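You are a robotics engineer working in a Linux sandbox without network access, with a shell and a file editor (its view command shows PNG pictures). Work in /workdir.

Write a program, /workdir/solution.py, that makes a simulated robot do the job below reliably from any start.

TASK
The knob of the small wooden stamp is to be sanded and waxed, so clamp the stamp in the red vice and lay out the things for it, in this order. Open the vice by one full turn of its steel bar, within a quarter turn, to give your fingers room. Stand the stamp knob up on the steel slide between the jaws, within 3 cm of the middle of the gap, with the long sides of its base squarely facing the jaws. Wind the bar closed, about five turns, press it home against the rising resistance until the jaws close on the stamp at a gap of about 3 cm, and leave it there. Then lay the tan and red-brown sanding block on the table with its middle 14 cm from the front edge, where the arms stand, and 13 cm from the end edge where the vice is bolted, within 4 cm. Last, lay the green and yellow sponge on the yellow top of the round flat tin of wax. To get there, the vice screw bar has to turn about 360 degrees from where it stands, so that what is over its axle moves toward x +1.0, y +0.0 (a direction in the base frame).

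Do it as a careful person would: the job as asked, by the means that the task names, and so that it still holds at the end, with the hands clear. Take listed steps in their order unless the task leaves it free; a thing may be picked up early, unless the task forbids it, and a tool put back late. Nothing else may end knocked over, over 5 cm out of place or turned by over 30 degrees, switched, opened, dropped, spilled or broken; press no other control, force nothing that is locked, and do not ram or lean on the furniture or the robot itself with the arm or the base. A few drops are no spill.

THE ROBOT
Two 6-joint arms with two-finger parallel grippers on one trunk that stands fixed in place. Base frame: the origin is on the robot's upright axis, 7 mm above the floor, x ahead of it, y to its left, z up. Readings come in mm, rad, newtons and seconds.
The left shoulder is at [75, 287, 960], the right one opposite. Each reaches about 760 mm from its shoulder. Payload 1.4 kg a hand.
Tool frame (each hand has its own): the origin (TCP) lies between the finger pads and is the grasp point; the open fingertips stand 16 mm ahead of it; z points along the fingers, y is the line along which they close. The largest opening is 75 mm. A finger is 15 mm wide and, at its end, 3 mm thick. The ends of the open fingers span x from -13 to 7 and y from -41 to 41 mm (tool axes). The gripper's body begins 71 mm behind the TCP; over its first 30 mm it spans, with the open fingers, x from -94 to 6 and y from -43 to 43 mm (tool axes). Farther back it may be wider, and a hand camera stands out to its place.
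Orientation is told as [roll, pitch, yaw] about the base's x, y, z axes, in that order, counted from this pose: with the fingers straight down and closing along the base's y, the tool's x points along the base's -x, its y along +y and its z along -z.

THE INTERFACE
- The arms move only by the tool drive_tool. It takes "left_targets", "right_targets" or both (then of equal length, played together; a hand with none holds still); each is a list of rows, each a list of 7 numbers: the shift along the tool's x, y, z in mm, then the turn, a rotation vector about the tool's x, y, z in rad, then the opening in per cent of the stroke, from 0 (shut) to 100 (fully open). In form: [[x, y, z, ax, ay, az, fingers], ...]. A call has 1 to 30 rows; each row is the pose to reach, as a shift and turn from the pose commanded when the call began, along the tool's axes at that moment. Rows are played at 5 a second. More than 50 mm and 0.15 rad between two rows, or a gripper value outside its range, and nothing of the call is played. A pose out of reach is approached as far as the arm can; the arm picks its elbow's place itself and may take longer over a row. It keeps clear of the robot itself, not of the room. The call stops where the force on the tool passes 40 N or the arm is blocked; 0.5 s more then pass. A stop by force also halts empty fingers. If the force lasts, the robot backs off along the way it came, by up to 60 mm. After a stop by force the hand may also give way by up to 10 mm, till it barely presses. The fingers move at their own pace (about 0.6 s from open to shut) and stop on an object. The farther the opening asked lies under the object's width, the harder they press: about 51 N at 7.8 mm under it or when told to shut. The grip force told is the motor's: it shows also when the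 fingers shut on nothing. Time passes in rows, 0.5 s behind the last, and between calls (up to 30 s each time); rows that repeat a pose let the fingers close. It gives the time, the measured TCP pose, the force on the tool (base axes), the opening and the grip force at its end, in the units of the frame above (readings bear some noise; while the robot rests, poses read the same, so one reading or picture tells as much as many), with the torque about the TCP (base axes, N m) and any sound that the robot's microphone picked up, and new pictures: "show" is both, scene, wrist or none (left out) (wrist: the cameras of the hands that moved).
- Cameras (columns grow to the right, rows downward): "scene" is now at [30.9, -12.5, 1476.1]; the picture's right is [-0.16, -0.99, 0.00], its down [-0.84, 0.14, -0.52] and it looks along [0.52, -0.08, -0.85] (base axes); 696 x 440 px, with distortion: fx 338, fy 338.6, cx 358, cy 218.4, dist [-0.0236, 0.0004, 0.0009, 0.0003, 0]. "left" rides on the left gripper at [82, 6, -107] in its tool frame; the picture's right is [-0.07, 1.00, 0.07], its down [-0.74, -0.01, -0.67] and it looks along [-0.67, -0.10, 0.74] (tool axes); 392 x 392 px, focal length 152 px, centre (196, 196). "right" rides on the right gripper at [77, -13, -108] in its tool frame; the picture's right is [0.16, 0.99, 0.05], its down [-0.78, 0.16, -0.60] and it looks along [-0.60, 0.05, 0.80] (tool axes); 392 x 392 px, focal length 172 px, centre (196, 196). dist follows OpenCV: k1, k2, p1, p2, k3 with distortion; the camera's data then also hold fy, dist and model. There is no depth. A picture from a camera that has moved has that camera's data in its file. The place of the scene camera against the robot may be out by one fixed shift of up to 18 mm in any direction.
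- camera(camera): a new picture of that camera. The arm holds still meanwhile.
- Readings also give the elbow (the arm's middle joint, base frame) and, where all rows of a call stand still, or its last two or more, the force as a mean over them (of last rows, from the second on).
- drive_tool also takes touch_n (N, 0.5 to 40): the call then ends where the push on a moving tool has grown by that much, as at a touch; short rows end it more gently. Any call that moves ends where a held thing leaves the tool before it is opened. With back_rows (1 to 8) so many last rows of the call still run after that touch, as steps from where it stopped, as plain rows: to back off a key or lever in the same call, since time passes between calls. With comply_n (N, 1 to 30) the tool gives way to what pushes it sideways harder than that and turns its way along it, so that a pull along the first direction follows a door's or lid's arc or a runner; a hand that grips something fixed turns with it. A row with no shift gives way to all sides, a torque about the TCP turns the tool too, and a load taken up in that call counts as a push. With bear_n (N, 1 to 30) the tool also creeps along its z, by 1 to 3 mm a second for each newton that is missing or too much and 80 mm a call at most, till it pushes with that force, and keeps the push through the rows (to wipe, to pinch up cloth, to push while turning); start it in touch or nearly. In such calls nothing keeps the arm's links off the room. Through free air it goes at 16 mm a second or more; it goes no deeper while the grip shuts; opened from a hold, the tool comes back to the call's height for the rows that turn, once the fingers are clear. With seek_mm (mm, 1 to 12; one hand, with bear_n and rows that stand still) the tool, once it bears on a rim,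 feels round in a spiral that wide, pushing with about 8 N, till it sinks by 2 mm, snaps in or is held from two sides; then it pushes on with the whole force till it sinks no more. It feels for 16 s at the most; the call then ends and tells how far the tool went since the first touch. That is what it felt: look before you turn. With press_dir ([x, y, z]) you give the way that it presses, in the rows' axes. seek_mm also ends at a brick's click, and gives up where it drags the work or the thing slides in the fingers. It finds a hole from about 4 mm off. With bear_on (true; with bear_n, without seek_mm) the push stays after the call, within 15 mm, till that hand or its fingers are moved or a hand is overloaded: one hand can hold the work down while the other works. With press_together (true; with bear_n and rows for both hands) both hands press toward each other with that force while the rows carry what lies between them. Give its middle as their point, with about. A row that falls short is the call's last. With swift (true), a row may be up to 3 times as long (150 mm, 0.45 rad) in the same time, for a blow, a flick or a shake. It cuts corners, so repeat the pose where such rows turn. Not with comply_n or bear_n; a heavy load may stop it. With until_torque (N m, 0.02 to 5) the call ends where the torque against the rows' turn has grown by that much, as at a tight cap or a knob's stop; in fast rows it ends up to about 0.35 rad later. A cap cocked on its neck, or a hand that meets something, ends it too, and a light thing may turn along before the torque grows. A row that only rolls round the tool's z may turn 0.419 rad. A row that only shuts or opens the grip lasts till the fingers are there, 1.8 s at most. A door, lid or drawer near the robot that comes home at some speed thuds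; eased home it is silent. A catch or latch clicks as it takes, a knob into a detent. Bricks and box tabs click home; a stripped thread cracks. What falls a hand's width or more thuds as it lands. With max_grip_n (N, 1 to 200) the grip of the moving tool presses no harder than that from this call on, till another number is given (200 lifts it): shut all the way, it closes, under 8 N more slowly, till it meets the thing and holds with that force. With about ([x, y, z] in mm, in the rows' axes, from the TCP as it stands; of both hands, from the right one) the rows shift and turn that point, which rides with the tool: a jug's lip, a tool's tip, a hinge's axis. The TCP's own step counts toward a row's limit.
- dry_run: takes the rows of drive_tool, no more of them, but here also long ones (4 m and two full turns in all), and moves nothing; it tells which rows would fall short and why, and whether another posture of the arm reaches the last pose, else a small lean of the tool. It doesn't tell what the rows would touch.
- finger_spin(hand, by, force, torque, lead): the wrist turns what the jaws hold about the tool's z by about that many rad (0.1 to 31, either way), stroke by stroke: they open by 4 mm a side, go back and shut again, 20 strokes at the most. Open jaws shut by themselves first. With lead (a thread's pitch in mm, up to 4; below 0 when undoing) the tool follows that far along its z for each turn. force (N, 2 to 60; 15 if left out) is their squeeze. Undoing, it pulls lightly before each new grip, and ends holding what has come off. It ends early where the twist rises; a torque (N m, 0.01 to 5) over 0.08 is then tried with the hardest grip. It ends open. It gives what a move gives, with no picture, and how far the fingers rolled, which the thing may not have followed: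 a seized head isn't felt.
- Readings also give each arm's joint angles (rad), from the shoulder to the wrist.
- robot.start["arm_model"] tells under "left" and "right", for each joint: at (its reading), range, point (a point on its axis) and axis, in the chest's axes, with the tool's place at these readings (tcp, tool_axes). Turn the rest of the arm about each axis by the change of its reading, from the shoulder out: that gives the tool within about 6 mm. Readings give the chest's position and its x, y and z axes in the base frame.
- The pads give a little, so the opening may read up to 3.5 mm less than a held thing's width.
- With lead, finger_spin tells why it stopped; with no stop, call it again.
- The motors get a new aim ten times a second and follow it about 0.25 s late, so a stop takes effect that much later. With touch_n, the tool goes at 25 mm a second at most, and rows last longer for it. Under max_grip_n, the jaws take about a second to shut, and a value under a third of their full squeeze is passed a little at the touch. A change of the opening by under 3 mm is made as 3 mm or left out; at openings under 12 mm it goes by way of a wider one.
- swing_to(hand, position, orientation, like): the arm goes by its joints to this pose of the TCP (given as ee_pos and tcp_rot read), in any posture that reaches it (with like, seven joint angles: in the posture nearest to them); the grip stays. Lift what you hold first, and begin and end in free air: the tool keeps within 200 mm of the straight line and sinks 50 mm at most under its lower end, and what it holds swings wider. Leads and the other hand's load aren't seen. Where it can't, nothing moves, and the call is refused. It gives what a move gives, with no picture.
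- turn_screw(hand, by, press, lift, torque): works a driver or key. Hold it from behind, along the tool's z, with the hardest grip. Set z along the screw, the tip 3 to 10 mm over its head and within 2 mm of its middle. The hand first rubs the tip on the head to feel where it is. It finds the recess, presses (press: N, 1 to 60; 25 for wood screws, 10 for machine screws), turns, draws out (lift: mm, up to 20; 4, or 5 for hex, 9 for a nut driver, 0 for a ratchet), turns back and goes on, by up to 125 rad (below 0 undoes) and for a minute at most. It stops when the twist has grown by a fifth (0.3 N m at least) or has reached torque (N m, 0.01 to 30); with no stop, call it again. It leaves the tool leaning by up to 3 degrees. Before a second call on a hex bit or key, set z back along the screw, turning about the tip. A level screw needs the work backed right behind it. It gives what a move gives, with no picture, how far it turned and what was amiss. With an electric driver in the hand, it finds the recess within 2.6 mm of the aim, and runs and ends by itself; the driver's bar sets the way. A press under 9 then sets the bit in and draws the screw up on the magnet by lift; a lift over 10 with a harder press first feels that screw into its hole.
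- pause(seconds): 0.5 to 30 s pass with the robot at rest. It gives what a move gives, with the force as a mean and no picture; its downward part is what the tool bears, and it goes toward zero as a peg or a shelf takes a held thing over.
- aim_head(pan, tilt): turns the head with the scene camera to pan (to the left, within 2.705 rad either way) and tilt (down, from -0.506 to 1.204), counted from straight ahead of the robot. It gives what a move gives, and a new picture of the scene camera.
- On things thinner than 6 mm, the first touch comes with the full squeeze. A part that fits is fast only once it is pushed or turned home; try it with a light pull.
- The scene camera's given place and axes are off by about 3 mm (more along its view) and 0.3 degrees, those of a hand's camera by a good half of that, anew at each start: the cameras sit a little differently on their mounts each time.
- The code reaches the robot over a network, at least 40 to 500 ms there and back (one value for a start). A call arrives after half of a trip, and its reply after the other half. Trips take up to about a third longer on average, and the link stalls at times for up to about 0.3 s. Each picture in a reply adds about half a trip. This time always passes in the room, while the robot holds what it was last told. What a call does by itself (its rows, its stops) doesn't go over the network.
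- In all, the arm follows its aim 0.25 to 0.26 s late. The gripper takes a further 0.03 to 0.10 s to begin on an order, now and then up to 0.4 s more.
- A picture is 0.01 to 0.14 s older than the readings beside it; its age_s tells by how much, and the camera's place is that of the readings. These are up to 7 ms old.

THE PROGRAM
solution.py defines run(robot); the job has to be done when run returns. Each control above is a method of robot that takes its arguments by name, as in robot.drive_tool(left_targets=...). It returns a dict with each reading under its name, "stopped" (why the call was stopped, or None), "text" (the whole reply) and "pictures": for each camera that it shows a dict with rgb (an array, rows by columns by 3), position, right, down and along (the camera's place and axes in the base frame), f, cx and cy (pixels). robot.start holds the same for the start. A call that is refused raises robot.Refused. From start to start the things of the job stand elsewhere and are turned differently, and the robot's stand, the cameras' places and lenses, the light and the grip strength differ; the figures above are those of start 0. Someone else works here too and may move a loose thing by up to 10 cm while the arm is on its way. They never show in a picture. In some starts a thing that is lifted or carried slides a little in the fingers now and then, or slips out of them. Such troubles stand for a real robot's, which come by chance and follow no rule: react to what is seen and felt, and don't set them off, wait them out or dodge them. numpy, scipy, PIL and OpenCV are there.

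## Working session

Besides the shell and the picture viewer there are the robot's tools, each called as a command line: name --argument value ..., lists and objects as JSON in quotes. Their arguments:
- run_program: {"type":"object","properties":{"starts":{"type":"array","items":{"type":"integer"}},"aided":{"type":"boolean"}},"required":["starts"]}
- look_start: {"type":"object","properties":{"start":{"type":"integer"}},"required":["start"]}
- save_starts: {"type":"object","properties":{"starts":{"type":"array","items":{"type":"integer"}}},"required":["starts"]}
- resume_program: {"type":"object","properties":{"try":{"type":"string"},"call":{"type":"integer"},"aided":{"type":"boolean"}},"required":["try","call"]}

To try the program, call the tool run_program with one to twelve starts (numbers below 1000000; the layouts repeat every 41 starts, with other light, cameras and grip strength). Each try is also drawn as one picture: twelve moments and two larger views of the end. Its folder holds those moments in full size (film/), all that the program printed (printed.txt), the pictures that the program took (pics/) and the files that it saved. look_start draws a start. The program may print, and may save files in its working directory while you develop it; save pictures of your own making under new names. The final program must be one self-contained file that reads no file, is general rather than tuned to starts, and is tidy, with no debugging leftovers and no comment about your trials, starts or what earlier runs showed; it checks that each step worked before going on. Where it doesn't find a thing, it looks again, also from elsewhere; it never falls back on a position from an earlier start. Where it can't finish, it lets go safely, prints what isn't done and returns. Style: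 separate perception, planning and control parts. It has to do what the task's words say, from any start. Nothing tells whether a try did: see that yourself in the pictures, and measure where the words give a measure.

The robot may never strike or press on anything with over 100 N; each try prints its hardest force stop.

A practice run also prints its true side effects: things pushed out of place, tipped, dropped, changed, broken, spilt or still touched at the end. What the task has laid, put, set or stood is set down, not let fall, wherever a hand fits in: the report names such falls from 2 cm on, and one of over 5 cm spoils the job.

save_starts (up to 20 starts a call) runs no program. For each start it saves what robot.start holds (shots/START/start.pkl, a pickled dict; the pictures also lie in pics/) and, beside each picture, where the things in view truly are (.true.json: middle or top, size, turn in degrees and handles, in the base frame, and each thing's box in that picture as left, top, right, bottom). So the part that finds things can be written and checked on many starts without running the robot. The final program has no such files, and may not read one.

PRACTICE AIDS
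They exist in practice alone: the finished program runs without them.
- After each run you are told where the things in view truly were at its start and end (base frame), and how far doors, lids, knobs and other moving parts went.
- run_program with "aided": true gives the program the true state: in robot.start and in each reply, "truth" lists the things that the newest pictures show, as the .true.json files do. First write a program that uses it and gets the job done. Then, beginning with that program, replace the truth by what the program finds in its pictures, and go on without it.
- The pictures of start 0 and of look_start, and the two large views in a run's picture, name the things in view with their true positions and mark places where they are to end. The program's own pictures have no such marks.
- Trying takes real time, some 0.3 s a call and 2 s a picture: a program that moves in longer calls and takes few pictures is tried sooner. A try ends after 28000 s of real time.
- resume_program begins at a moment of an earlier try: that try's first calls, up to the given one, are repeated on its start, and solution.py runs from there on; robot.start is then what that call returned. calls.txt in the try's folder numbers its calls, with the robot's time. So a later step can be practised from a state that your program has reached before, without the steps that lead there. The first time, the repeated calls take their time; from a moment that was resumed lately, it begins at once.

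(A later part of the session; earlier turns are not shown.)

```bash
cd /workdir && ls && ls -d */0[23]*_start* 2>/dev/null | tail -20; cat dev/build.sh; cat dev/e12.py; cat dev/dbg.py; wc -l dev/src/*.py
```

```text
dev
pics
runs
shots
solution.py
start0
runs/029_start229
runs/029_start230
runs/029_start231
runs/030_start206
runs/030_start217
runs/030_start219
runs/031_start232
runs/031_start233
runs/031_start234
runs/031_start235
runs/031_start236
runs/031_start237
runs/031_start238
runs/031_start239
runs/031_start240
runs/031_start242
runs/031_start243
runs/031_start244
runs/032_start233
runs/033_start233
#!/bin/bash
cd /workdir
python3 - "$@" <<'P'
import glob,sys
src='\n\n\n'.join(open(f).read().strip('\n') for f in sorted(glob.glob('dev/src/*.py')))+'\n'
open('dev/sol.py','w').write(src)
open('solution.py','w').write(src+''.join('\n\n'+open(f).read() for f in sys.argv[1:]))
compile(open('solution.py').read(),'solution.py','exec')
P
def _run(robot):
    job=Job(robot); job.arms['left'].resync(job.arms['left'].q); job.arms['left'].grip(75)
    job.get_ready(); job.scout.loose.remove(Stamp); job.work.things.pop(Stamp,None); job.lay_sponge(); job.stand_clear()
import pickle,time,copy
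np.set_printoptions(suppress=True,precision=1,linewidth=200)
LOG=[]; G={'T':{},'n':0}
NAMES={Stamp:'grade stamp',Block:'sanding block',Sponge:'scouring sponge',Tin:'tin of table wax'}
DF=open('dbg.txt','w')
def P(*a):
    t=' '.join(map(str,('#%d'%G['n'],)+a)); print(t,file=DF,flush=True)
    if re.search(r'False|STOP|GONE|PUTBACK|conf.*None|sound|heard|find (st|sa|sp)',t): print(t[:130])
def after(C,name):
    def deco(h):
        f=getattr(C,name) if C else globals()[name]
        def w(*a,**k):
            r=f(*a,**k)
            try: h(r,*a,**k)
            except Exception as e: print('DBGERR',name,repr(e))
            return r
        if C: setattr(C,name,w)
        else: globals()[name]=w
    return deco
@after(Link,'call')
def _(r,s,c,**k):
    G['n']+=1; G['T'].update({x['name']:x for x in r.get('truth',[])})
    if c=='drive_tool' and (r['stopped'] or 'as far as the arm can' in r['text']): P('STOP',r['stopped'],[l[:150] for l in r['text'].split('\n') if 'as far as' in l])
    snd=[l for l in r['text'].split('\n') if 'sound' in l or 'heard' in l]
    if snd: P(snd)
def tv(t):
    if t is None: return None
    v=G['job'].work.vice; T=G['T'].get(NAMES[type(t)]) if 'truth' in G['job'].link.reply else None
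    o='%s y%.0f t%.0f'%(v.local(t.p).round().astype(int),wrap(t.yaw-v.yaw,np.pi)/DEG,t.tilt/DEG)
    if T: o+=' err%s'%(t.middle-T['centre']-G.get('off',0)).round().astype(int)+(' %.0f t%.0f'%(wrap(t.yaw/DEG-T['yaw'],180),T['tilt']) if 'yaw' in T else '')
    return o
@after(None,'fit_thing')
def _(r,*a,**k): G['q']='q%.2f m%d'%(r[1].quality,r[1].matched)
@after(Senses,'develop')
def _(r,s,cam,rep):
    w=s.work; rep={**rep,'pictures':{cam:rep['pictures'][cam]}}
    LOG.append((G['n'],cam,rep,w.vice and dict(vars(w.vice)),{k.__name__:copy.deepcopy(vars(t)) for k,t in w.things.items()}))
@after(Senses,'find')
def _(r,s,v,K):
    if not r: P('find',K.NAME,None)
@after(Scout,'locate')
def _(r,s,K): P('loc',K.NAME,tv(r))
@after(Senses,'look_anchored')
def _(r,s,side,*a,**k):
    LOG.pop(); d=s.calibration.arms[side].drift
    if norm(d-G.get('d'+side,0))>5: P(' drift',side[0],d.round())
    G['d'+side]=d
@after(Senses,'gone')
def _(r,*a):
    if r: P('GONE')
@after(Mover,'put_back')
def _(r,*a): P('PUTBACK',r)
@after(Senses,'confirm')
def _(r,s,v,t,*a,**k):
    if r is None or 'least' in k or 'truth' in s.link.reply or float(G['q'][1:5])<.6: P(' conf',t.NAME,G['q'],tv(r))
@after(Senses,'see_held')
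def _(r,s,v,t,tool): P(' held',G['q'],tv(r),r and ((r.middle-t.middle)@tool[1],rotvec(r.R@t.R.T)@tool[1]/DEG))
@after(None,'find_bar')
def _(r,*a): G['bar']=r
@after(Winder,'see_turn')
def _(r,s,sense,e):
    now=G['T'].get('vice screw bar',{}).get('now'); n=G.get('nf',0); G['nf']=len(s.forces)
    if abs(e-r)>.1 or r<.2: print('[%.0f%+.0f c%.1f F%.0f%s]'%(r/DEG,(e-r)/DEG,G['bar'][1],max(s.forces[n:]),'' if now is None else ' %.0f%+.0f'%(now,wrap(s.vice.bar/DEG-now,180))),end='')
@after(Winder,'wind')
def _(r,s,*a): P('wound %.0f gap %.1f'%(r/DEG,s.vice.gap),'Fmed %.1f'%np.median(s.forces),np.array(s.forces[-6:]))
@after(Mover,'take')
def _(r,s,tr,t): P('TAKE',t.NAME,tr.arm.side,'cost %.1f'%tr.cost,r,'width',s.arms[tr.arm.side].width,'of %.0f'%tr.grasp.width)
@after(Mover,'set_down')
def _(r,s,g): P('SET',g.NAME,r,tv(s.work.things[type(g)]),'off',s.work.things[type(g)].p-g.p)
@after(Mover,'drag')
def _(r,s,m,p,e,t): P('DRAG',m.side,r,'%.0f mm %.0f'%(norm(e.p-t.p),wrap(e.yaw-t.yaw)/DEG),tv(e))
@after(Arm,'settle')
def _(r,s,g,tol=2,n=4):
    if r>tol+1.5: P(' settle %.1f/%.1f'%(r,tol),s.pose[0]-s.model.pose(g)[0])
@after(Job,'__init__')
def _(r,s,robot): G['job']=s
@after(Job,'get_ready')
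def _(r,s):
    v=s.work.vice; T=G['T'].get('vice screw bar'); G['off']=v.hub-T['centre'] if T else 0; P('ready n%d scale %.3f gap %.1f bar %.0f'%(len(s.senses.calibration.records),v.scale,v.gap,v.bar/DEG),s.work.corner,T and v.hub-T['centre'])
@after(Matcher,'match')
def _(r,s,t,reach=0):
    if not reach: G['q']+=' w%.2f'%r[0]
TR=open('trace.txt','w')
import sys
@after(Arm,'play')
def _(r,s,ps,step=35,**k):
    f=sys._getframe(2); who=[]
    while f and len(who)<3:
        if f.f_code.co_name!='w': who.append(f.f_code.co_name)
        f=f.f_back
    v=G['job'].work.vice
    if v: print('#%d'%G['n'],s.side[0],'<'.join(who),(s.pose[0]-v.origin)@v.axes,'aim',(s.model.pose(s.aim)[0]-s.pose[0])@v.axes,'dq',((s.aim-s.q)*1000).round().astype(int),'w',s.width,'F',s.push()@v.axes,'sp %.0f'%s.model.solve(*s.pose)[1],file=TR,flush=True)
_run=run
def run(robot):
    try: _run(robot)
    finally:
        j=G['job']; P('cpu %.0f'%time.process_time()); pickle.dump(dict(log=LOG,x=j.senses.calibration.x,corner=j.work.corner,clutter=j.work.clutter),open('log.pkl','wb'))
@after(None,'fit_shape')
def _(r,*a,**k): G['f']=G.get('f',[])[-1:]+['q%.2f m%d %s'%(r.quality,r.matched,r.x[:3].round())]
@after(Mover,'look_past')
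def _(r,s): P(' past',*G['f'])
   133 dev/src/10_geometry.py
   109 dev/src/20_shapes.py
   100 dev/src/22_things.py
   205 dev/src/30_vision.py
   203 dev/src/32_vice.py
   187 dev/src/34_find.py
   121 dev/src/36_senses.py
   172 dev/src/50_space.py
    86 dev/src/52_crank.py
   275 dev/src/54_grasps.py
   135 dev/src/70_arm.py
   105 dev/src/71_scout.py
    96 dev/src/72_winder.py
   187 dev/src/74_mover.py
   148 dev/src/80_job.py
  2262 total
```

```bash
cd /workdir && cat dev/src/80_job.py dev/src/74_mover.py
```

```text
# ======================================================================================
# The job
# ======================================================================================

class Job:
    """The steps of the job. Each checks its result, and raises Failure if it can't get there."""

    BLOCK_SPOT = (140, 130)     # from the table's front edge and from its end edge

    def __init__(self, robot):
        self.link, self.work = Link(robot), Workplace()
        self.arms = {side: Arm(self.link, side) for side in ("right", "left")}
        self.senses = Senses(self.link, {s: arm.model for s, arm in self.arms.items()}, self.work)
        self.scout = Scout(self.arms, self.senses, self.work)
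        self.mover = Mover(self.arms, self.senses, self.work)
        self.models, self.winder = [], None

    def get_ready(self):
        """Find the vice and all else, and calibrate the arms."""
        scout = self.scout
        scout.clear_view()
        scout.locate_vice()
        scout.locate_table()
        arms = scout.calibrate_arms()
        self.senses.survey(scout.overview(), scout.loose)
        self.models = [arm.model for arm in arms]
        nearest = min(arms, key=lambda arm: apart(arm.model.mount, self.work.vice.hub))
        self.winder = Winder(nearest, self.senses, self.work)

    def bring(self, kind, goals, arrived):
        """Take a thing to one of `goals(thing)`, as often as it takes until it has `arrived()`."""
        for _ in range(12):
            thing = self.scout.locate(kind)
            if self.advance(thing, goals(thing)) and arrived():
                return
        raise Failure(f"the {kind.NAME} doesn't get to its place")

    def advance(self, thing, goals):
        """Make the next move with a thing. Returns whether it was set down at a goal.

        A flat thing on its edge is first pushed over. One that can't reach a goal in any grasp
        is first put in a better place, and one that can't be grasped is dragged nearer.
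        """
        space = obstacles(self.work, type(thing))
        on_edge = thing.on_side and not isinstance(thing, Stamp)
        push = plan_tipping(self.models, thing, self.work, space) if on_edge else None
        if push is None:
            direct = plan_transfer(self.models, thing, goals, space)
            transfer = direct or plan_staging(self.models, thing, goals, self.work, space)
            if transfer:
                self.scout.park(but=self.arms[transfer.arm.side])
                moved = self.mover.move(transfer, thing, goals if direct else [(0, transfer.goal)])
                return moved and transfer is direct
            push = plan_drag(self.models, thing, self.work, space)
        if push is None:
            raise Failure(f"the {thing.NAME} lies out of the hands' reach")
        self.scout.park()
        self.mover.drag(*push, thing)
        return False

    def open_vice(self):
        turned = self.winder.wind(Winder.OPEN, 2 * math.pi)
        if abs(turned - 2 * math.pi) > 45 * DEG:
            raise Failure(f"the bar went {turned / DEG:.0f} degrees instead of a full turn")

    def stand_stamp(self):
        self.bring(Stamp, lambda stamp: stamp_goals(stamp, self.work), self.stamp_stands)
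        self.scout.loose.remove(Stamp)

    def stamp_stands(self):
        """Look in between the jaws: does the stamp stand there, upright and square?"""
        vice, stamp = self.work.vice, self.work.things[Stamp]
        stamp = replace(stamp, p=vice.world([*vice.local(stamp.p)[:2], vice.SLIDE_TOP]),
                        R=rot(UP * stamp.yaw))
        for view in self.scout.gap_views(self.models):
            seen = self.senses.confirm(view, stamp, rise=2, tilt=0.08, least=0.3)
            if (seen and seen.tilt < 12 * DEG and abs(wrap(seen.yaw - vice.yaw, math.pi)) < 16 * DEG
                    and apart(seen.p, vice.world([0, -vice.gap / 2, 0])) < 27):
                self.work.things[Stamp] = seen
                return True
        return False

    def close_vice(self):
        vice = self.work.vice
        before = vice.gap
        self.scout.park(but=self.winder.arm)
        self.winder.wind(Winder.CLOSE, 2 * math.pi * (vice.gap - 23) / vice.PITCH)
        if not self.winder.home:
            raise Failure("the jaws meet no resistance")
        self.work.things[Stamp].p += vice.axes[:, 1] * (before - vice.gap) * vice.scale
        if not self.stamp_stands():
            raise Failure("the stamp isn't to be seen upright and square between the jaws")

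    def lay_block(self):
        spot = self.work.spot(*self.BLOCK_SPOT)

        def goals(block):
            return goals_around(block, spot, (10, 20), obstacles(self.work, Block))

        def arrived():
            block = self.scout.locate(Block)
            return not block.on_side and apart(block.middle, spot) < 27

        self.bring(Block, goals, arrived)

    def lay_sponge(self):
        def tin_by(sponge):
            covered = sponge.parts()[0][:, 2].min() > self.work.vice.table_z + 15
            return self.work.things[Tin] if covered else self.scout.locate(Tin)

        def goals(sponge):
            return goals_around(sponge, tin_by(sponge).top, (), obstacles(self.work, Sponge))

        def arrived():
            sponge = self.scout.locate(Sponge)
            return not sponge.on_side and apart(sponge.middle, tin_by(sponge).p) < 20

        self.bring(Sponge, goals, arrived)

    def stand_clear(self):
        """Set down what is still held, and take both hands away from the work."""
        if self.mover.held:
            with suppress(Failure, self.link.robot.Refused):
                self.mover.put_back()
        if not self.mover.held:
            with suppress(Failure, self.link.robot.Refused):
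                self.scout.park()


def run(robot):
    job = Job(robot)
    steps = [("finding the work", job.get_ready),
             ("opening the vice", job.open_vice),
             ("standing the stamp in the vice", job.stand_stamp),
             ("closing the vice", job.close_vice),
             ("laying out the sanding block", job.lay_block),
             ("laying the sponge on the tin", job.lay_sponge)]
    try:
        while steps:
            steps[0][1]()
            steps.pop(0)
        print("The job is done.")
    except (Failure, robot.Refused) as trouble:
        print(f"Stopped: {trouble}.")
    finally:
        if steps:
            print(f"Not done: {', '.join(name for name, _ in steps)}.")
        job.stand_clear()
# ======================================================================================
# Control: moving the loose things
# ======================================================================================

class Mover:
    """Takes, carries, sets down and drags things. Each method tells whether it got through."""

    SQUEEZE = {Stamp: 35.0, Block: 30.0, Sponge: 5.0}     # N
    OVERRUN = {Stamp: 8, Block: 8, Sponge: 0}       # how far past its goal it may be lowered

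    def __init__(self, arms, senses, work):
        self.arms, self.senses, self.work = arms, senses, work
        self.held = None        # arm, grasp, and the thing as it lay

    def close_in(self, arm, thing, touch):
        """Come to hover over a thing, placing it by the hand's camera on the way.

        `touch(thing)` gives the posture in which the hand is to meet it. Returns the thing
        as last seen, or None if it isn't where it was.
        """
        def in_place(found):
            return found is not None and apart(found.middle, thing.middle) < 30

        q = touch(thing)
        vantage = shifted(arm.model, q, 45 * UP - 50 * arm.model.pose(q)[1][:, 2])
        arm.travel(vantage, obstacles(self.work))
        seen = self.senses.confirm(self.senses.look_anchored(arm.side), thing, rise=3)
        if not in_place(seen):
            return None
        arm.settle(shifted(arm.model, touch(seen), 40 * UP), 3)
        seen = self.senses.confirm(self.senses.look_anchored(arm.side), seen, rise=2)
        return seen if in_place(seen) else None

    def withdraw(self, arm, height=50):
        arm.settle(shifted(arm.model, arm.q, height * UP), 10, 2)

    def take(self, transfer, thing):
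        arm, grasp, kind = self.arms[transfer.arm.side], transfer.grasp, type(thing)

        def touch(seen):
            return arm.model.solve(*grasp.tool(seen))[0]

        arm.grip(approach_opening(grasp))
        thing = self.close_in(arm, thing, touch)
        if thing is None:
            return False
        self.work.things[kind] = thing
        arm.settle(shifted(arm.model, touch(thing), 32 * UP), 1.2, 5)
        if arm.settle(touch(thing)) < 7:
            self.held = arm, Grasp.between(thing, *arm.pose, grasp.width), thing
            arm.grip(0, self.SQUEEZE[kind])
            if self.holding() and not self.rolled():
                arm.play([shifted(arm.model, arm.q, 45 * UP)], step=10)
                return self.holding()
            arm.grip(approach_opening(grasp))
            self.held = None
        self.withdraw(arm)
        return False

    def holding(self):
        """Is the thing still in the hand? Fingers that are closing may come to rest first."""
        arm, grasp, thing = self.held
        before = 0.78 * grasp.width
        while arm.width < before:
            before = arm.width - 1
            arm.grip(0, self.SQUEEZE[type(thing)])
        if arm.width < 8:
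            self.held = None
        return self.held is not None

    def rolled(self):
        """Has the held thing rolled over, so that the fingers have it by a thinner side?"""
        arm, grasp, _ = self.held
        return arm.width < 0.6 * grasp.width

    def look_past(self):
        """Look with the hand past the held thing, and correct the arm's model by the vice."""
        arm, grasp, thing = self.held
        return self.senses.look_anchored(arm.side, grasp.carried(thing, *arm.pose))

    def check_hold(self):
        """See how the held thing sits in the fingers."""
        if not self.holding():
            return False
        arm, grasp, thing = self.held
        view = self.look_past()
        seen = self.senses.see_held(view, grasp.carried(thing, *arm.pose), arm.pose)
        if seen:
            self.held = arm, Grasp.between(seen, *arm.pose, grasp.width), thing
        return True

    def posture_for(self, goal, shift=(0, 0, 0)):
        arm, grasp, _ = self.held
        return shifted(arm.model, arm.model.solve(*grasp.tool(goal))[0], np.array(shift))

    def carry(self, goal):
        """Bring the held thing to hover over a goal."""
        arm, grasp, thing = self.held
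        q = self.posture_for(goal, way_down(self.work.vice, goal)[0])
        space = obstacles(self.work, type(thing))
        for _ in range(2):
            arrived = arm.play(plan_route(arm.model, arm.aim, q, space, grasp.balls(thing)), 22)
            if not self.holding():
                return False
            if arrived or np.abs(arm.aim - q).max() < 0.15:
                arm.settle(q, 5, 2)
                return self.check_hold()
        raise Failure(f"the {arm.side} arm is held up with the {thing.NAME}")

    def set_down(self, goal):
        """Lower the held thing from over its goal until it touches, and let it go."""
        arm, grasp, thing = self.held
        _, *way, last = way_down(self.work.vice, goal)
        for shift in way:
            arm.settle(self.posture_for(goal, shift), 5)
            self.look_past()
        arm.settle(self.posture_for(goal, last), 1.5)
        if not self.holding():
            return False
        lead, goal_z, overrun = arm.aim - arm.q, grasp.tool(goal)[0][2], self.OVERRUN[type(thing)]
        for height in np.arange(last[2] - 6, -overrun - 16, -4):
            before = arm.pose[0][2]
            arm.play([self.posture_for(goal, height * UP) + lead], step=8)
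            above = arm.pose[0][2] - goal_z
            touches = height < 0 and above - height > 5 and before - arm.pose[0][2] < 1.5
            if touches or above < -overrun:
                break
        arm.play([(arm.aim + arm.q + lead) / 2])
        arm.grip(release_opening(grasp))
        self.work.things[type(thing)] = grasp.carried(thing, *arm.pose)
        self.held = None
        self.withdraw(arm)
        return True

    def put_back(self):
        """Set the held thing down where it was taken from, or close by."""
        arm, grasp, thing = self.held
        space = obstacles(self.work, type(thing))
        spot = np.r_[thing.middle[:2], self.work.vice.table_z]
        release = plan_release(arm.model, grasp, goals_around(thing, spot, (20, 40), space), space)
        goal = release.goal if release else thing
        return self.carry(goal) and self.set_down(goal)

    def tin_gone(self, goal):
        """Was this goal on the tin, and is the tin no longer under it?"""
        arm, grasp, thing = self.held
        tin, covers = self.work.things.get(Tin), grasp.carried(thing, *arm.pose).parts()
        return tin is not None and apart(tin.p, goal.middle) < 20 and any(
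            self.senses.gone(self.senses.look(camera), tin, covers)
            for camera in (arm.side, "scene"))

    def move(self, transfer, thing, goals):
        """Take a thing toward its goal, and there to the one of `goals` that then suits best."""
        if not (self.take(transfer, thing) and self.carry(transfer.goal)):
            return False
        _, grasp, _ = self.held
        release = plan_release(transfer.arm, grasp, goals, obstacles(self.work, type(thing)))
        if release is None and grasp.is_like(transfer.grasp):
            release = transfer
        if release and release.goal is not transfer.goal and not self.carry(release.goal):
            return False
        if release is None or self.rolled() or self.tin_gone(release.goal):
            self.put_back()
            return False
        return self.set_down(release.goal)

    def drag(self, model, postures, end, thing):
        """Slide a thing along under the shut fingers, or push it over if it stands on edge."""
        arm = self.arms[model.side]
        arm.grip(0)

        def over(seen, q):
            p, R = model.pose(q)
            return model.solve(p + seen.middle - thing.middle, R)[0]

        seen = self.close_in(arm, thing, lambda seen: over(seen, postures[0]))
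        if seen is None:
            return False
        postures = [over(seen, q) for q in postures]
        arm.settle(shifted(model, postures[0], 12 * UP), 3)
        press = 0.0 if thing.on_side else 6.0
        arm.bear(postures[:1], -press * UP)
        arm.bear(postures[1:], press * (0.75 * unit(end.p - thing.p) - UP))
        arm.play([arm.q], step=20)
        self.work.things[type(thing)] = replace(end, size=seen.size)
        self.withdraw(arm)
        return True
```

```bash
cd /workdir && cat dev/src/54_grasps.py; ls runs/033_start233 runs/033_start233/film; cat runs/033_start233/dbg.txt; cat runs/033_start233/printed.txt | tail -5
```

```text
# ======================================================================================
# Planning: grasping, moving and dragging things
# ======================================================================================

@dataclass
class Grasp:
    """A tool pose in a thing's own frame."""

    p: np.ndarray
    R: np.ndarray
    width: float = 0.0
    cost: float = 0.0

    @classmethod
    def between(cls, thing, p, R, width=0.0, cost=0.0):
        return cls((p - thing.p) @ thing.R, thing.R.T @ R, width, cost)

    def tool(self, thing):
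        return thing.p + thing.R @ self.p, thing.R @ self.R

    def carried(self, thing, p, R):
        """The thing, where it is when the tool has this pose."""
        axes = R @ self.R.T
        return replace(thing, p=p - axes @ self.p, R=axes)

    def is_like(self, other):
        return norm(self.p - other.p) < 12 and norm(rotvec(self.R.T @ other.R)) < 15 * DEG

    def balls(self, thing):
        """Cover the hand with the thing in it."""
        held = self.carried(thing, np.zeros(3), np.eye(3))
        corners = np.vstack([part[::1 + len(part) // 16] for part in held.parts()])
        return np.vstack([hand_balls(self.width), np.c_[corners, np.ones(len(corners))]])


def knob_grasps(stamp):
    """Pinches across the stamp's knob, with the fingers side by side at one height."""
    if stamp.on_side:
        headings, leans = heading_of(stamp.R[:, 2]) + np.r_[0, math.pi], range(-49, 50, 7)
        on_pads = (-4, 0, 9)
    else:
        headings, leans = np.arange(0, 360, 6) * DEG, (0, 15, 30, 42, 52, 60, 66, 72)
        on_pads = (-2, 0, 3)
    for heading, lean in itertools.product(headings, np.array(leans) * DEG):
        R = tool_axes(heading, lean)
        p = stamp.world(Stamp.KNOB) - R @ on_pads
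        if R[:, 2] @ stamp.R[:, 2] < 0.5:
            yield Grasp.between(stamp, p, R, stamp.size[1], (abs(lean) / (60 * DEG)) ** 3)


def side_grasps(thing):
    """Pinches across the width of a box-like thing, reaching well down its sides."""
    *middle, half_length, half_width, half_height, yaw = thing.bounds()
    depth = min(2 * half_height - 6, 21)
    for heading, lean, nearer in itertools.product(
            (yaw, yaw + math.pi), np.arange(-20, 51, 10) * DEG, (0, 0.25, 0.5)):
        R = tool_axes(heading, lean)
        p = middle - level(heading) * nearer * half_length - R @ [-3, 0, 6]
        p[2] = middle[2] + half_height - depth - (box((-13, 7), (0,), (16,)) @ R[2]).min()
        cost = ((lean - 10 * DEG) / (40 * DEG)) ** 2 + 4 * nearer ** 2
        yield Grasp.between(thing, p, R, 2 * half_width, cost)


def approach_opening(grasp):
    return min(STROKE, grasp.width + 30)


def release_opening(grasp):
    return min(STROKE, grasp.width + 10)


def effort(arm, p, R, space, balls):
    """How awkward a tool pose is, for reach and for room; infinite if it won't do."""
    q, spare = arm.solve(p, R)
    margin = min((q - arm.LOW).min(), (arm.HIGH - q).min())
    if spare < 7 or margin < 0.06:
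        return math.inf
    room = space.hand_room(p, R, balls)
    if room < 2:
        return math.inf
    return (12 / spare) ** 2 + (0.12 / margin) ** 2 + 4 / room + 0.2 * q[4] ** 2 + 0.1 * q[5] ** 2


@dataclass
class Transfer:
    """A way to take a thing to a goal."""

    arm: Kinematics
    grasp: Grasp
    goal: Thing
    cost: float


def plan_release(arm, grasp, goals, space, limit=math.inf):
    """The best of some (cost, goal) for a thing held by this grasp; None if none will do."""
    best, balls = None, hand_balls(release_opening(grasp))
    for cost, goal in goals:
        if cost < limit:
            cost += effort(arm, *grasp.tool(goal), space, balls)
            if cost < limit:
                best, limit = Transfer(arm, grasp, goal, cost), cost
    return best


def plan_picks(arms, thing, space):
    """All ways to take hold of a thing, as (cost, arm, grasp), the best first."""
    grasps = list(knob_grasps(thing) if isinstance(thing, Stamp) else side_grasps(thing))
    balls = hand_balls(approach_opening(grasps[0]))
    picks = [(grasp.cost + effort(arm, *grasp.tool(thing), space, balls), arm, grasp)
             for arm in arms for grasp in grasps]
    return sorted((pick for pick in picks if pick[0] < math.inf), key=lambda pick: pick[0])


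def plan_transfer(arms, thing, goals, space):
    """The best way to take a thing to one of the goals; None if there is none."""
    best, limit = None, math.inf
    for cost, arm, grasp in plan_picks(arms, thing, space):
        found = plan_release(arm, grasp, goals, space, limit - cost)
        if found:
            limit = cost + found.cost
            best = replace(found, cost=limit)
    return best


def room_for(thing, space):
    """The clearance round a thing, at half its height."""
    *middle, half_length, half_width, _, yaw = thing.bounds()
    grid = box(np.linspace(-1, 1, 7) * half_length, np.linspace(-1, 1, 5) * half_width, (0,))
    return space.distances(middle + grid @ rot(UP * yaw).T).min()


def stamp_goals(stamp, work):
    """Poses in which to let the stamp go on the slide, with their costs.

    The slide travels with the moving jaw, so only a stamp that stands next to this jaw
    is still upright when both meet it. Its knob is held a little off the jaw, to leave
    room for a finger, and toward the arm if reach demands it; let go, it rights itself.
    """
    vice, goals = work.vice, []
    for turn, off_jaw, (lean, nearer) in itertools.product(
            (0, math.pi), (0, 4), ((0, 0), (0, 5), (4, 5), (8, 5))):
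        R = vice.axes @ rot([-8 * DEG, -lean * DEG, 0]) @ rot(UP * turn)
        foot = vice.world([-nearer, 16 + off_jaw - vice.gap, vice.SLIDE_TOP + 2 + 0.37 * lean])
        goals.append((0.1 * nearer + 0.3 * lean + off_jaw, replace(stamp, p=foot, R=R)))
    return sorted(goals, key=lambda goal: goal[0])


def way_down(vice, goal):
    """The shifts from a goal through which a thing comes down to it.

    Between the jaws, they lead down the middle of the gap and only then across.
    """
    _, v, w = vice.local(goal.p)
    if v > 0 or w < vice.SLIDE_TOP - 5:
        return [35 * UP, 12 * UP]
    mid_gap = vice.axes[:, 1] * vice.scale * (-vice.gap / 2 - 3 - v)
    return [mid_gap + 85 * UP, mid_gap + 22 * UP, 10 * UP]


def goals_around(thing, spot, misses, space):
    """Poses, turned any way, in which a thing rests on a spot or misses it by little."""
    spots = [spot] + [spot + [x, y, 0] for miss in misses for x, y in ring(miss, 6)]
    goals = []
    for place, turn in itertools.product(spots, np.arange(-180, 180, 15) * DEG):
        goal = thing.resting(place, rot(UP * turn) @ thing.R)
        room = room_for(goal, space)
        if room > 5:
            goals.append((norm(place - spot) / 6 + 0.2 * abs(turn) + 10 / room, goal))
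    return sorted(goals, key=lambda goal: goal[0])


def plan_staging(arms, thing, goals, work, space):
    """A transfer to a free place on the table from which a goal is easier to get to.

    A toppled stamp is stood up there, or else turned so that it can be stood up next.
    """
    picks = plan_picks(arms, thing, space)[:24]
    spots = [work.spot(u, v) for u in range(70, 330, 45) for v in range(70, 420, 55)]

    def transfers(R):
        for spot, turn in itertools.product(spots, np.arange(0, 360, 20) * DEG):
            pose = thing.resting(spot, rot(UP * turn) @ R)
            if room_for(pose, space) > 0.9 * pose.bounds()[5]:
                costs = [cost + effort(arm, *grasp.tool(pose), space, balls)
                         for cost, arm, grasp in picks]
                if min(costs) < math.inf:
                    yield Transfer(*picks[np.argmin(costs)][1:], pose, min(costs))

    def best(R, onward_cost):
        options = sorted(transfers(R), key=lambda transfer: transfer.cost)
        options = options[:15] + options[15::1 + len(options) // 15]
        costs = [transfer.cost + onward_cost(transfer.goal) for transfer in options]
        return options[np.argmin(costs)] if min(costs, default=math.inf) < math.inf else None

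    def to_goal(pose):
        onward = plan_transfer(arms, pose, goals, space)
        return onward.cost if onward else math.inf

    def from_top(pose):
        return min((cost for cost, _, grasp in plan_picks(arms, pose, space)
                    if grasp.R[2, 2] < -0.55), default=math.inf)

    if not picks:
        return None
    balls = hand_balls(release_opening(picks[0][2]))
    if isinstance(thing, Stamp) and thing.on_side:
        return best(np.eye(3), to_goal) or best(thing.R, from_top)
    return best(thing.R, to_goal)


def pressing_posture(arm, tip, turn, roll, space):
    """The steepest posture in which the shut fingers' tips rest on a point, with its lean."""
    for spare, lean in itertools.product((14, 4), np.arange(35, 71, 2.5) * DEG):
        R = tool_axes(heading_of(tip - arm.mount) + turn, lean, roll)
        q = arm.reach(tip - R @ FINGERTIP, R, spare, 0.15)
        if q is not None and space.arm_room(arm, q, hand_balls(0)) > 5:
            return q, lean
    return None, math.inf


def plan_tipping(arms, thing, work, space):
    """A way to push over a flat thing that stands on its edge, told as by `plan_drag`."""
    *middle, _, half_width, half_height, yaw = thing.bounds()
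    options = []
    for arm, side, roll in itertools.product(arms, (-1, 1), (math.pi / 2, -math.pi / 2)):
        way = level(yaw + side * math.pi / 2)
        end = thing.resting(middle - half_height * UP + (half_width + half_height) * way,
                            rot(np.cross(UP, way) * math.pi / 2) @ thing.R)
        tips = middle + (half_height - 16) * UP + np.outer((-half_width - 25, 0, 25), way)
        postures, leans = zip(*(pressing_posture(arm, tip, 0, roll, space) for tip in tips))
        room = min(room_for(end, space), work.edge_distance(end.middle) - 50, 30)
        options.append((max(leans) - room / 30, arm, postures, end))
    cost, *best = min(options, key=lambda option: option[0])
    return best if cost < math.inf else None


def plan_drag(arms, thing, work, space):
    """A way to slide a flat thing, under the fingertips, to where it can be grasped.

    Returns the arm, its postures along the way and the thing at the end, or None.
    """
    @lru_cache(None)
    def slid(heading, distance):
        """The thing after such a slide, the room round it, and the cost of grasping it."""
        pose = replace(thing, p=thing.p + distance * level(heading))
        picks = plan_picks(arms, pose, space) if distance >= 40 else []
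        return pose, room_for(pose, space), picks[0][0] if picks else math.inf

    middle, half, (yaw,) = np.split(thing.bounds(), (3, 6))
    axes, options = rot(UP * yaw), []
    spots = box((-0.55, 0, 0.55), np.arange(-2, 3) / 4, (1,))
    stances = itertools.product((0, -15 * DEG, 15 * DEG), (math.pi / 2, -math.pi / 2))
    for arm, spot, stance in itertools.product(arms, spots, stances):
        tip = middle + axes @ (spot * half)
        lean = pressing_posture(arm, tip, *stance, space)[1]
        for bearing in np.arange(-75, 76, 15) * DEG if lean < math.inf else ():
            heading = heading_of(arm.mount - middle) + bearing
            tipping = np.abs(spot + 0.8 * half[2] * (level(heading) @ axes) / half)[:2].max()
            if tipping < 1.1:
                cost = (lean / (60 * DEG)) ** 6 + abs(bearing) + tipping ** 6 + 4 * abs(stance[0])
                options.append((cost, arm, tip, stance, heading))
    best, limit, first_room = None, math.inf, min(10, room_for(thing, space) - 2)
    for cost, arm, tip, stance, heading in sorted(options, key=lambda option: option[0]):
        postures, least_room = [], first_room
        for distance in range(0, 300, 20):
            pose, room, pick_cost = slid(heading, distance)
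            postures.append(pressing_posture(arm, tip + pose.p - thing.p, *stance, space)[0])
            least_room = min(least_room, room)
            so_far = cost + distance / 200 + (first_room - least_room) / 3
            if (so_far + 1 > limit or postures[-1] is None or least_room < -20
                    or work.edge_distance(pose.middle) < 70):
                break
            if so_far + pick_cost < limit:
                best, limit = (arm, list(postures), pose), so_far + pick_cost
    return best
runs/033_start233:
calls.txt
dbg.txt
film
film.png
log.pkl
pics
printed.txt
solution.py
trace.txt

runs/033_start233/film:
00_861s.png
01_904s.png
02_906s.png
03_958s.png
04_975s.png
05_983s.png
06_1033s.png
07_1072s.png
08_1114s.png
09_1155s.png
10_1192s.png
11_1196s.png
#11 find tin None
#11 find stamp None
#36 find tin None
#36 find stamp None
#36 ready n11 scale 1.039 gap 27.0 bar -4 [-372.   -8.] None
#37 find tin None
#37 loc sponge [-313  338   32] y-55 t90
#38 find tin None
#39 find tin None
#41 loc tin [-316  328    0] y29 t0
#62 DRAG left True 67 mm 0 [-260  375   32] y-55 t180
#65 loc sponge [-292  371   57] y2 t90
#83 DRAG left True 48 mm 0 [-294  404   24] y2 t0
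#86 loc sponge [-294  417    0] y11 t0
#87 loc tin [-314  328    0] y32 t0
#104 DRAG left True 200 mm 0 [-284  225    0] y11 t0
#107 loc sponge [-221  366    0] y70 t0
#108 loc tin [-331  274    0] y-2 t0
#125 DRAG left True 40 mm 0 [-257  380    0] y70 t0
#128 loc sponge [-265  383    0] y71 t0
#129 loc tin [-331  274    0] y18 t0
#145 DRAG left True 40 mm 0 [-302  395    0] y71 t0
#148 loc sponge [-303  396    0] y73 t0
#149 loc tin [-331  274    0] y-3 t0
#149 cpu 72
    if self.advance(thing, goals(thing)) and arrived():
       ~~~~~~~~~~~~^^^^^^^^^^^^^^^^^^^^^
  File "solution.py", line 2198, in advance
    raise Failure(f"the {thing.NAME} lies out of the hands' reach")
<run_path>.Failure: the sponge lies out of the hands' reach
```

```bash
cd /workdir && cat dev/src/22_things.py dev/src/71_scout.py dev/src/36_senses.py
```

```text
def slab(length, width, zs, corner):
    """A box with rounded upright edges."""
    return np.array([[sx * (length / 2 - corner + x), sy * (width / 2 - corner + y), z]
                     for sx in (-1, 1) for sy in (-1, 1) for x, y in ring(corner, 8)[:3]
                     for z in zs])


@dataclass(eq=False)
class Thing:
    """A loose thing: the middle of its foot, its axes (x along its length) and its size."""

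    p: np.ndarray
    R: np.ndarray
    size: np.ndarray

    NAME, NOMINAL, SHAPE = "", (1, 1, 1), ()
    TOPPLED = ()            # turns from upright in which it can also rest
    SIZE_SPREAD = 0.002     # how far its size may be from that which the vice's scale gives

    @property
    def yaw(self):
        return heading_of(self.R[:, 0 if abs(self.R[2, 0]) < 0.7 else 2])

    @property
    def tilt(self):
        return math.acos(min(1.0, self.R[2, 2]))

    @property
    def on_side(self):
        return abs(self.R[2, 2]) < 0.7

    @property
    def middle(self):
        return self.p + self.R[:, 2] * self.size[2] / 2

    @property
    def top(self):
        return self.p + self.R[:, 2] * self.size[2]

    def world(self, nominal):
        return self.p + np.asarray(nominal) * self.size / self.NOMINAL @ self.R.T

    def parts(self):
        return [self.world(part) for part in self.SHAPE]

    def resting(self, spot, R):
        """The same thing turned so, with its middle over a spot on which it rests."""
        moved = replace(self, p=np.zeros(3), R=R)
        moved.p = spot - [*moved.middle[:2], np.vstack(moved.parts())[:, 2].min()]
        return moved

    def bounds(self, corners=None):
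        """An upright box round it, or round some of it: middle, half sizes and yaw."""
        axes = rot(UP * self.yaw)
        local = (np.vstack(self.parts()) if corners is None else corners) @ axes
        return np.r_[axes @ (local.max(0) + local.min(0)) / 2, np.ptp(local, axis=0) / 2, self.yaw]


class Stamp(Thing):
    NAME, NOMINAL = "stamp", (52, 30, 76)
    SHAPE = (slab(52, 30, (3, 20), 2), lathe([(7, 20), (7, 48)], 10),
             lathe([(8, 44), (12, 52), (14.5, 60), (15, 65), (13, 71), (8, 75), (3, 76)], 14),
             slab(48, 26, (0, 3), 2))
    TOPPLED = (rot([math.pi / 2, 0, 0]), rot([0, 103 * DEG, 0]), rot([72 * DEG, 0, 0]))
    KNOB = (0, 0, 63.5)


class Block(Thing):
    NAME, NOMINAL = "sanding block", (110, 62, 30)
    SHAPE = (slab(110, 62, (0, 30), 4),)
    TOPPLED = (rot([math.pi, 0, 0]), rot([math.pi / 2, 0, 0]))
    SIZE_SPREAD = 0.03


class Sponge(Thing):
    NAME, NOMINAL = "sponge", (95, 65, 32)
    SHAPE = (slab(95, 65, (0, 32), 9),)
    TOPPLED = Block.TOPPLED


class Tin(Thing):
    NAME, NOMINAL = "tin", (102, 102, 24)
    SHAPE = (lathe([(47.5, 23.5), (47.5, 24)], 32), lathe([(51, 0), (51, 23)], 24))


@dataclass
class Workplace:
    """All that is known of the vice, the table and what lies on it."""

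    vice: Vice = None
    corner: np.ndarray = None                       # the table's, in the vice's frame
    things: dict = field(default_factory=dict)      # by their kinds
    clutter: list = field(default_factory=list)     # boxes, as spans in the vice's frame

    def spot(self, from_front, from_end):
        """The point of the table's top at these distances from its edges."""
        return self.vice.world([*self.corner, 0]) + self.vice.axes @ [from_front, from_end, 0]

    def edge_distance(self, point):
        return (self.vice.local(point)[:2] - self.corner).min()
# ======================================================================================
# Control: moving the cameras about
# ======================================================================================

class Scout:
    """Turns the head and moves the hands to get the views that the senses need."""

    def __init__(self, arms, senses, work):
        self.arms, self.senses, self.work = arms, senses, work
        self.heading = senses.link.reply["head pan, tilt"][0]      # toward the work
        self.loose = [Tin, Sponge, Block, Stamp]

    def park(self, but=None):
        for arm in self.arms.values():
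            rest = rest_posture(arm.model, self.heading)
            if arm is not but and np.abs(arm.aim - rest).max() > 0.3:
                arm.travel(rest, obstacles(self.work))
                arm.resync(arm.aim)
                arm.model.drift = np.zeros(3)

    def clear_view(self):
        for arm in self.arms.values():
            arm.resync(arm.q)
            lift = max(10, 1000 - arm.pose[0][2]) * UP
            arm.play([shifted(arm.model, arm.aim, lift), rest_posture(arm.model, self.heading)])
            arm.grip(0)

    def overview(self):
        self.park()
        return self.senses.look_toward(self.work.vice.world([-130, 150, 0]))

    def hand_view(self, arm, q, anchored=False):
        """A hand's view from a posture, or from as near to it as the arm gets."""
        self.park(but=arm)
        with suppress(Failure):
            arm.travel(q, obstacles(self.work))
        return self.senses.look_anchored(arm.side) if anchored else self.senses.look(arm.side)

    def table_views(self):
        """Views of the table, one after the other, from ever other places."""
        yield self.overview()
        yield self.senses.look_toward(self.work.spot(250, 400))
        for arm in self.arms.values():
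            for q in plan_table_views(arm.model, self.work, obstacles(self.work)):
                yield self.hand_view(arm, q)

    def gap_views(self, models):
        """Views in between the jaws: from these arms' hands, and last from the head."""
        for model, q in plan_gap_views(models, self.work.vice, obstacles(self.work)):
            arm = self.arms[model.side]
            arm.grip(0)
            yield self.hand_view(arm, q, anchored=True)
        yield self.overview()

    def locate(self, kind):
        """Find a thing afresh, and enter all other loose things that are seen meanwhile."""
        for view in self.table_views():
            self.work.things.pop(kind, None)
            if kind in self.senses.survey(view, self.loose):
                return self.work.things[kind]
        raise Failure(f"the {kind.NAME} isn't to be seen")

    def locate_vice(self):
        for pan in (0, -0.5, 0.5, -1.0, 1.0):
            ahead = self.senses.eye + 450 * level(self.heading + pan) - 650 * UP
            self.work.vice = find_vice(self.senses.look_toward(ahead))
            if self.work.vice:
                self.heading = heading_of(self.work.vice.world([-130, 150, 0]))
                self.senses.calibrate("scene", self.overview())
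                return
        raise Failure("the vice isn't to be seen")

    def locate_table(self):
        """Find the table's corner, and all that lies on the table."""
        work, senses = self.work, self.senses
        for target in ([-130, 150, 0], [-300, 50, 0], [-300, 300, 0]):
            view = senses.look_toward(work.vice.world(target))
            work.corner = find_table_corner(view, work.vice)
            if work.corner is not None:
                senses.survey(view, self.loose)
                work.clutter = find_clutter(view, work, senses.solids())
                return
        raise Failure("the table's edges aren't to be seen")

    def calibrate_arms(self):
        """Look at the vice with both hands. Returns the arms whose cameras made it out."""
        vice, senses = self.work.vice, self.senses
        pictures, gaps, calibrated = [], [], []
        for side, arm in self.arms.items():
            sightings = []
            for q in plan_vice_views(arm.model, vice, obstacles(self.work), 9):
                sighting = senses.calibrate(side, self.hand_view(arm, q))
                if sighting:
                    sightings.append(sighting)
                    pictures.append((side, senses.link.reply))
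                if len(sightings) == 5:
                    break
            gaps += [sighting.gap for sighting in sightings]
            if len(sightings) > 1:
                calibrated.append(arm)
        if not calibrated:
            raise Failure("the hands' cameras don't make out the vice")
        vice.gap = float(np.median(gaps))
        vice.bar, _ = find_bar([senses.develop(*picture) for picture in pictures], vice)
        return calibrated
class Senses:
    """Takes pictures, and enters what they show in the workplace's record."""

    def __init__(self, link, arms, work):
        self.link, self.work = link, work
        self.calibration = Calibration(arms)
        self.eye = np.array(link.reply["pictures"]["scene"]["position"])
        self.neutral = {}

    def look(self, camera):
        return self.develop(camera, self.link.call("camera", camera=camera))

    def look_anchored(self, side, held=None, trust=1.0):
        """Look with a hand, and correct its arm's model by the vice if this is in view."""
        view, arm = self.look(side), self.calibration.arms[side]
        tcp = arm.pose(arm.angles(self.link.reply))[0]
        covers = self.loose_parts(held) + (held.parts() if held else [])
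        arm.drift = arm.drift + trust * sight_drift(view, self.work.vice, tcp, covers)
        return self.develop(side, self.link.reply)

    def look_toward(self, point):
        d = point - self.eye
        tilt = min(1.2, math.atan2(-d[2], norm(d[:2])))
        return self.develop("scene", self.link.call("aim_head", pan=heading_of(d), tilt=tilt))

    def develop(self, camera, reply):
        view = self.calibration.view(camera, reply)
        if self.work.vice:
            colour, count = table_colour(view, self.work.vice, self.solids())
            if count > 250 or camera not in self.neutral:
                self.neutral[camera] = colour
            view.balance(self.neutral[camera])
        return view

    def loose_parts(self, but=None):
        """The parts of all known things but one."""
        return [part for kind, thing in self.work.things.items() if not isinstance(but, kind)
                for part in thing.parts()]

    def solids(self, but=None):
        return self.work.vice.parts() + self.loose_parts(but)

    def unknown(self, view, thing):
        """The pixels that tell nothing about a thing: other things, and the brown floor."""
        u, v = self.work.corner
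        points = self.work.vice.local(view.at_height(
            np.moveaxis(np.indices(view.size[::-1])[::-1], 0, -1), self.work.vice.table_z))
        dull = (view.light < -0.3) | (view.chroma < 0.5)
        floor = ((points[..., 0] < u) | (points[..., 1] < v + 3)) & dull
        mask = silhouette(view, view.blockers + self.solids(thing)) | floor
        if isinstance(thing, Sponge):
            mask[view.score(green) > 0.5] = 0
        if isinstance(thing, Stamp):
            pale = (view.score(wood) > 0.5) & (view.light > -0.4)
            mask[pale & (silhouette(view, self.work.vice.parts()) > 0)] = 0
        return mask

    def calibrate(self, camera, view):
        """Take the vice in the newest picture as a measure of the camera's place."""
        sighting = sight_vice(view, self.work.vice, rough=camera != "scene")
        if sighting:
            self.calibration.add(camera, self.link.reply, sighting, self.work.vice)
        return sighting

    def find(self, view, kind):
        """Search the table and the tin's lid for a thing; None if it isn't to be seen."""
        vice, (u, v), tin = self.work.vice, self.work.corner, self.work.things.get(Tin)
        thing = kind(np.zeros(3), np.eye(3), np.array(kind.NOMINAL) * vice.scale)
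        zone = silhouette(view, [vice.world(box((u, 230), (v, 620), (0, 30)))])
        thing = search(view, thing, vice, zone, self.solids(thing), self.unknown(view, thing))
        if thing and tin and kind is not Tin:
            raised = view.at_height(view.project(thing.top), thing.top[2] + tin.size[2])
            if apart(raised, tin.p) < tin.size[0] / 2:
                thing.p = thing.p + raised - thing.top
        return thing

    def survey(self, view, kinds):
        """Enter such things as a view shows. Returns the kinds that it does show."""
        seen = []
        for kind in kinds:
            thing = self.find(view, kind)
            if thing:
                self.work.things[kind] = thing
                seen.append(kind)
        return seen

    def confirm(self, view, thing, rise=0.0, tilt=0.0, least=0.45):
        """Refit a thing about where it is expected; None if the match is worth under `least`.

        `rise` and `tilt` tell how far it may be from its height and from its stance.
        """
        matcher = Matcher(view, self.unknown(view, thing))
        best, best_worth, tilt = None, least, 0.1 if thing.on_side else tilt
        for guess in (thing, matcher.slide(thing, 18)[1]):
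            found, fit = fit_thing(view, guess, self.solids(thing), (6, 6, rise), (tilt, tilt, 0.2),
                                   thing.SIZE_SPREAD / 2, reaches=(6, 4, 3, 2))
            worth = (matcher.match(found)[0] + fit.quality) / 2
            if worth > best_worth and fit.matched > 15:
                best, best_worth = found, worth
        return best

    def gone(self, view, thing, covers):
        """Does a view show bare table in a thing's place, as far as nothing covers it?"""
        hidden = silhouette(view, view.blockers + covers) | 1 - silhouette(view, thing.parts()[:1])
        bare = view.chroma[grown(hidden, 3) == 0] < 0.25
        return bare.sum() > 0.6 * len(bare) + 15

    def see_held(self, view, thing, tool):
        """Refit a thing between the fingers, where it can mainly slide and swing."""
        p, R = tool
        spin = 0.15 if isinstance(thing, Stamp) else 0.04
        best, best_worth = None, 0.4
        for swing in (0, -0.35, 0.35):
            turn = rot(R[:, 1] * swing)
            guess = replace(thing, p=p + turn @ (thing.p - p), R=turn @ thing.R)
            found, fit = fit_thing(view, guess, self.solids(thing), (5, 0.7, 5), (0.05, 0.25, spin),
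                                   frame=tool, reaches=(12, 8, 5, 3, 2))
            worth = fit.quality - 0.6 * abs(swing)
            if worth > best_worth and fit.matched > 15:
                best, best_worth = found, worth
        return best
```

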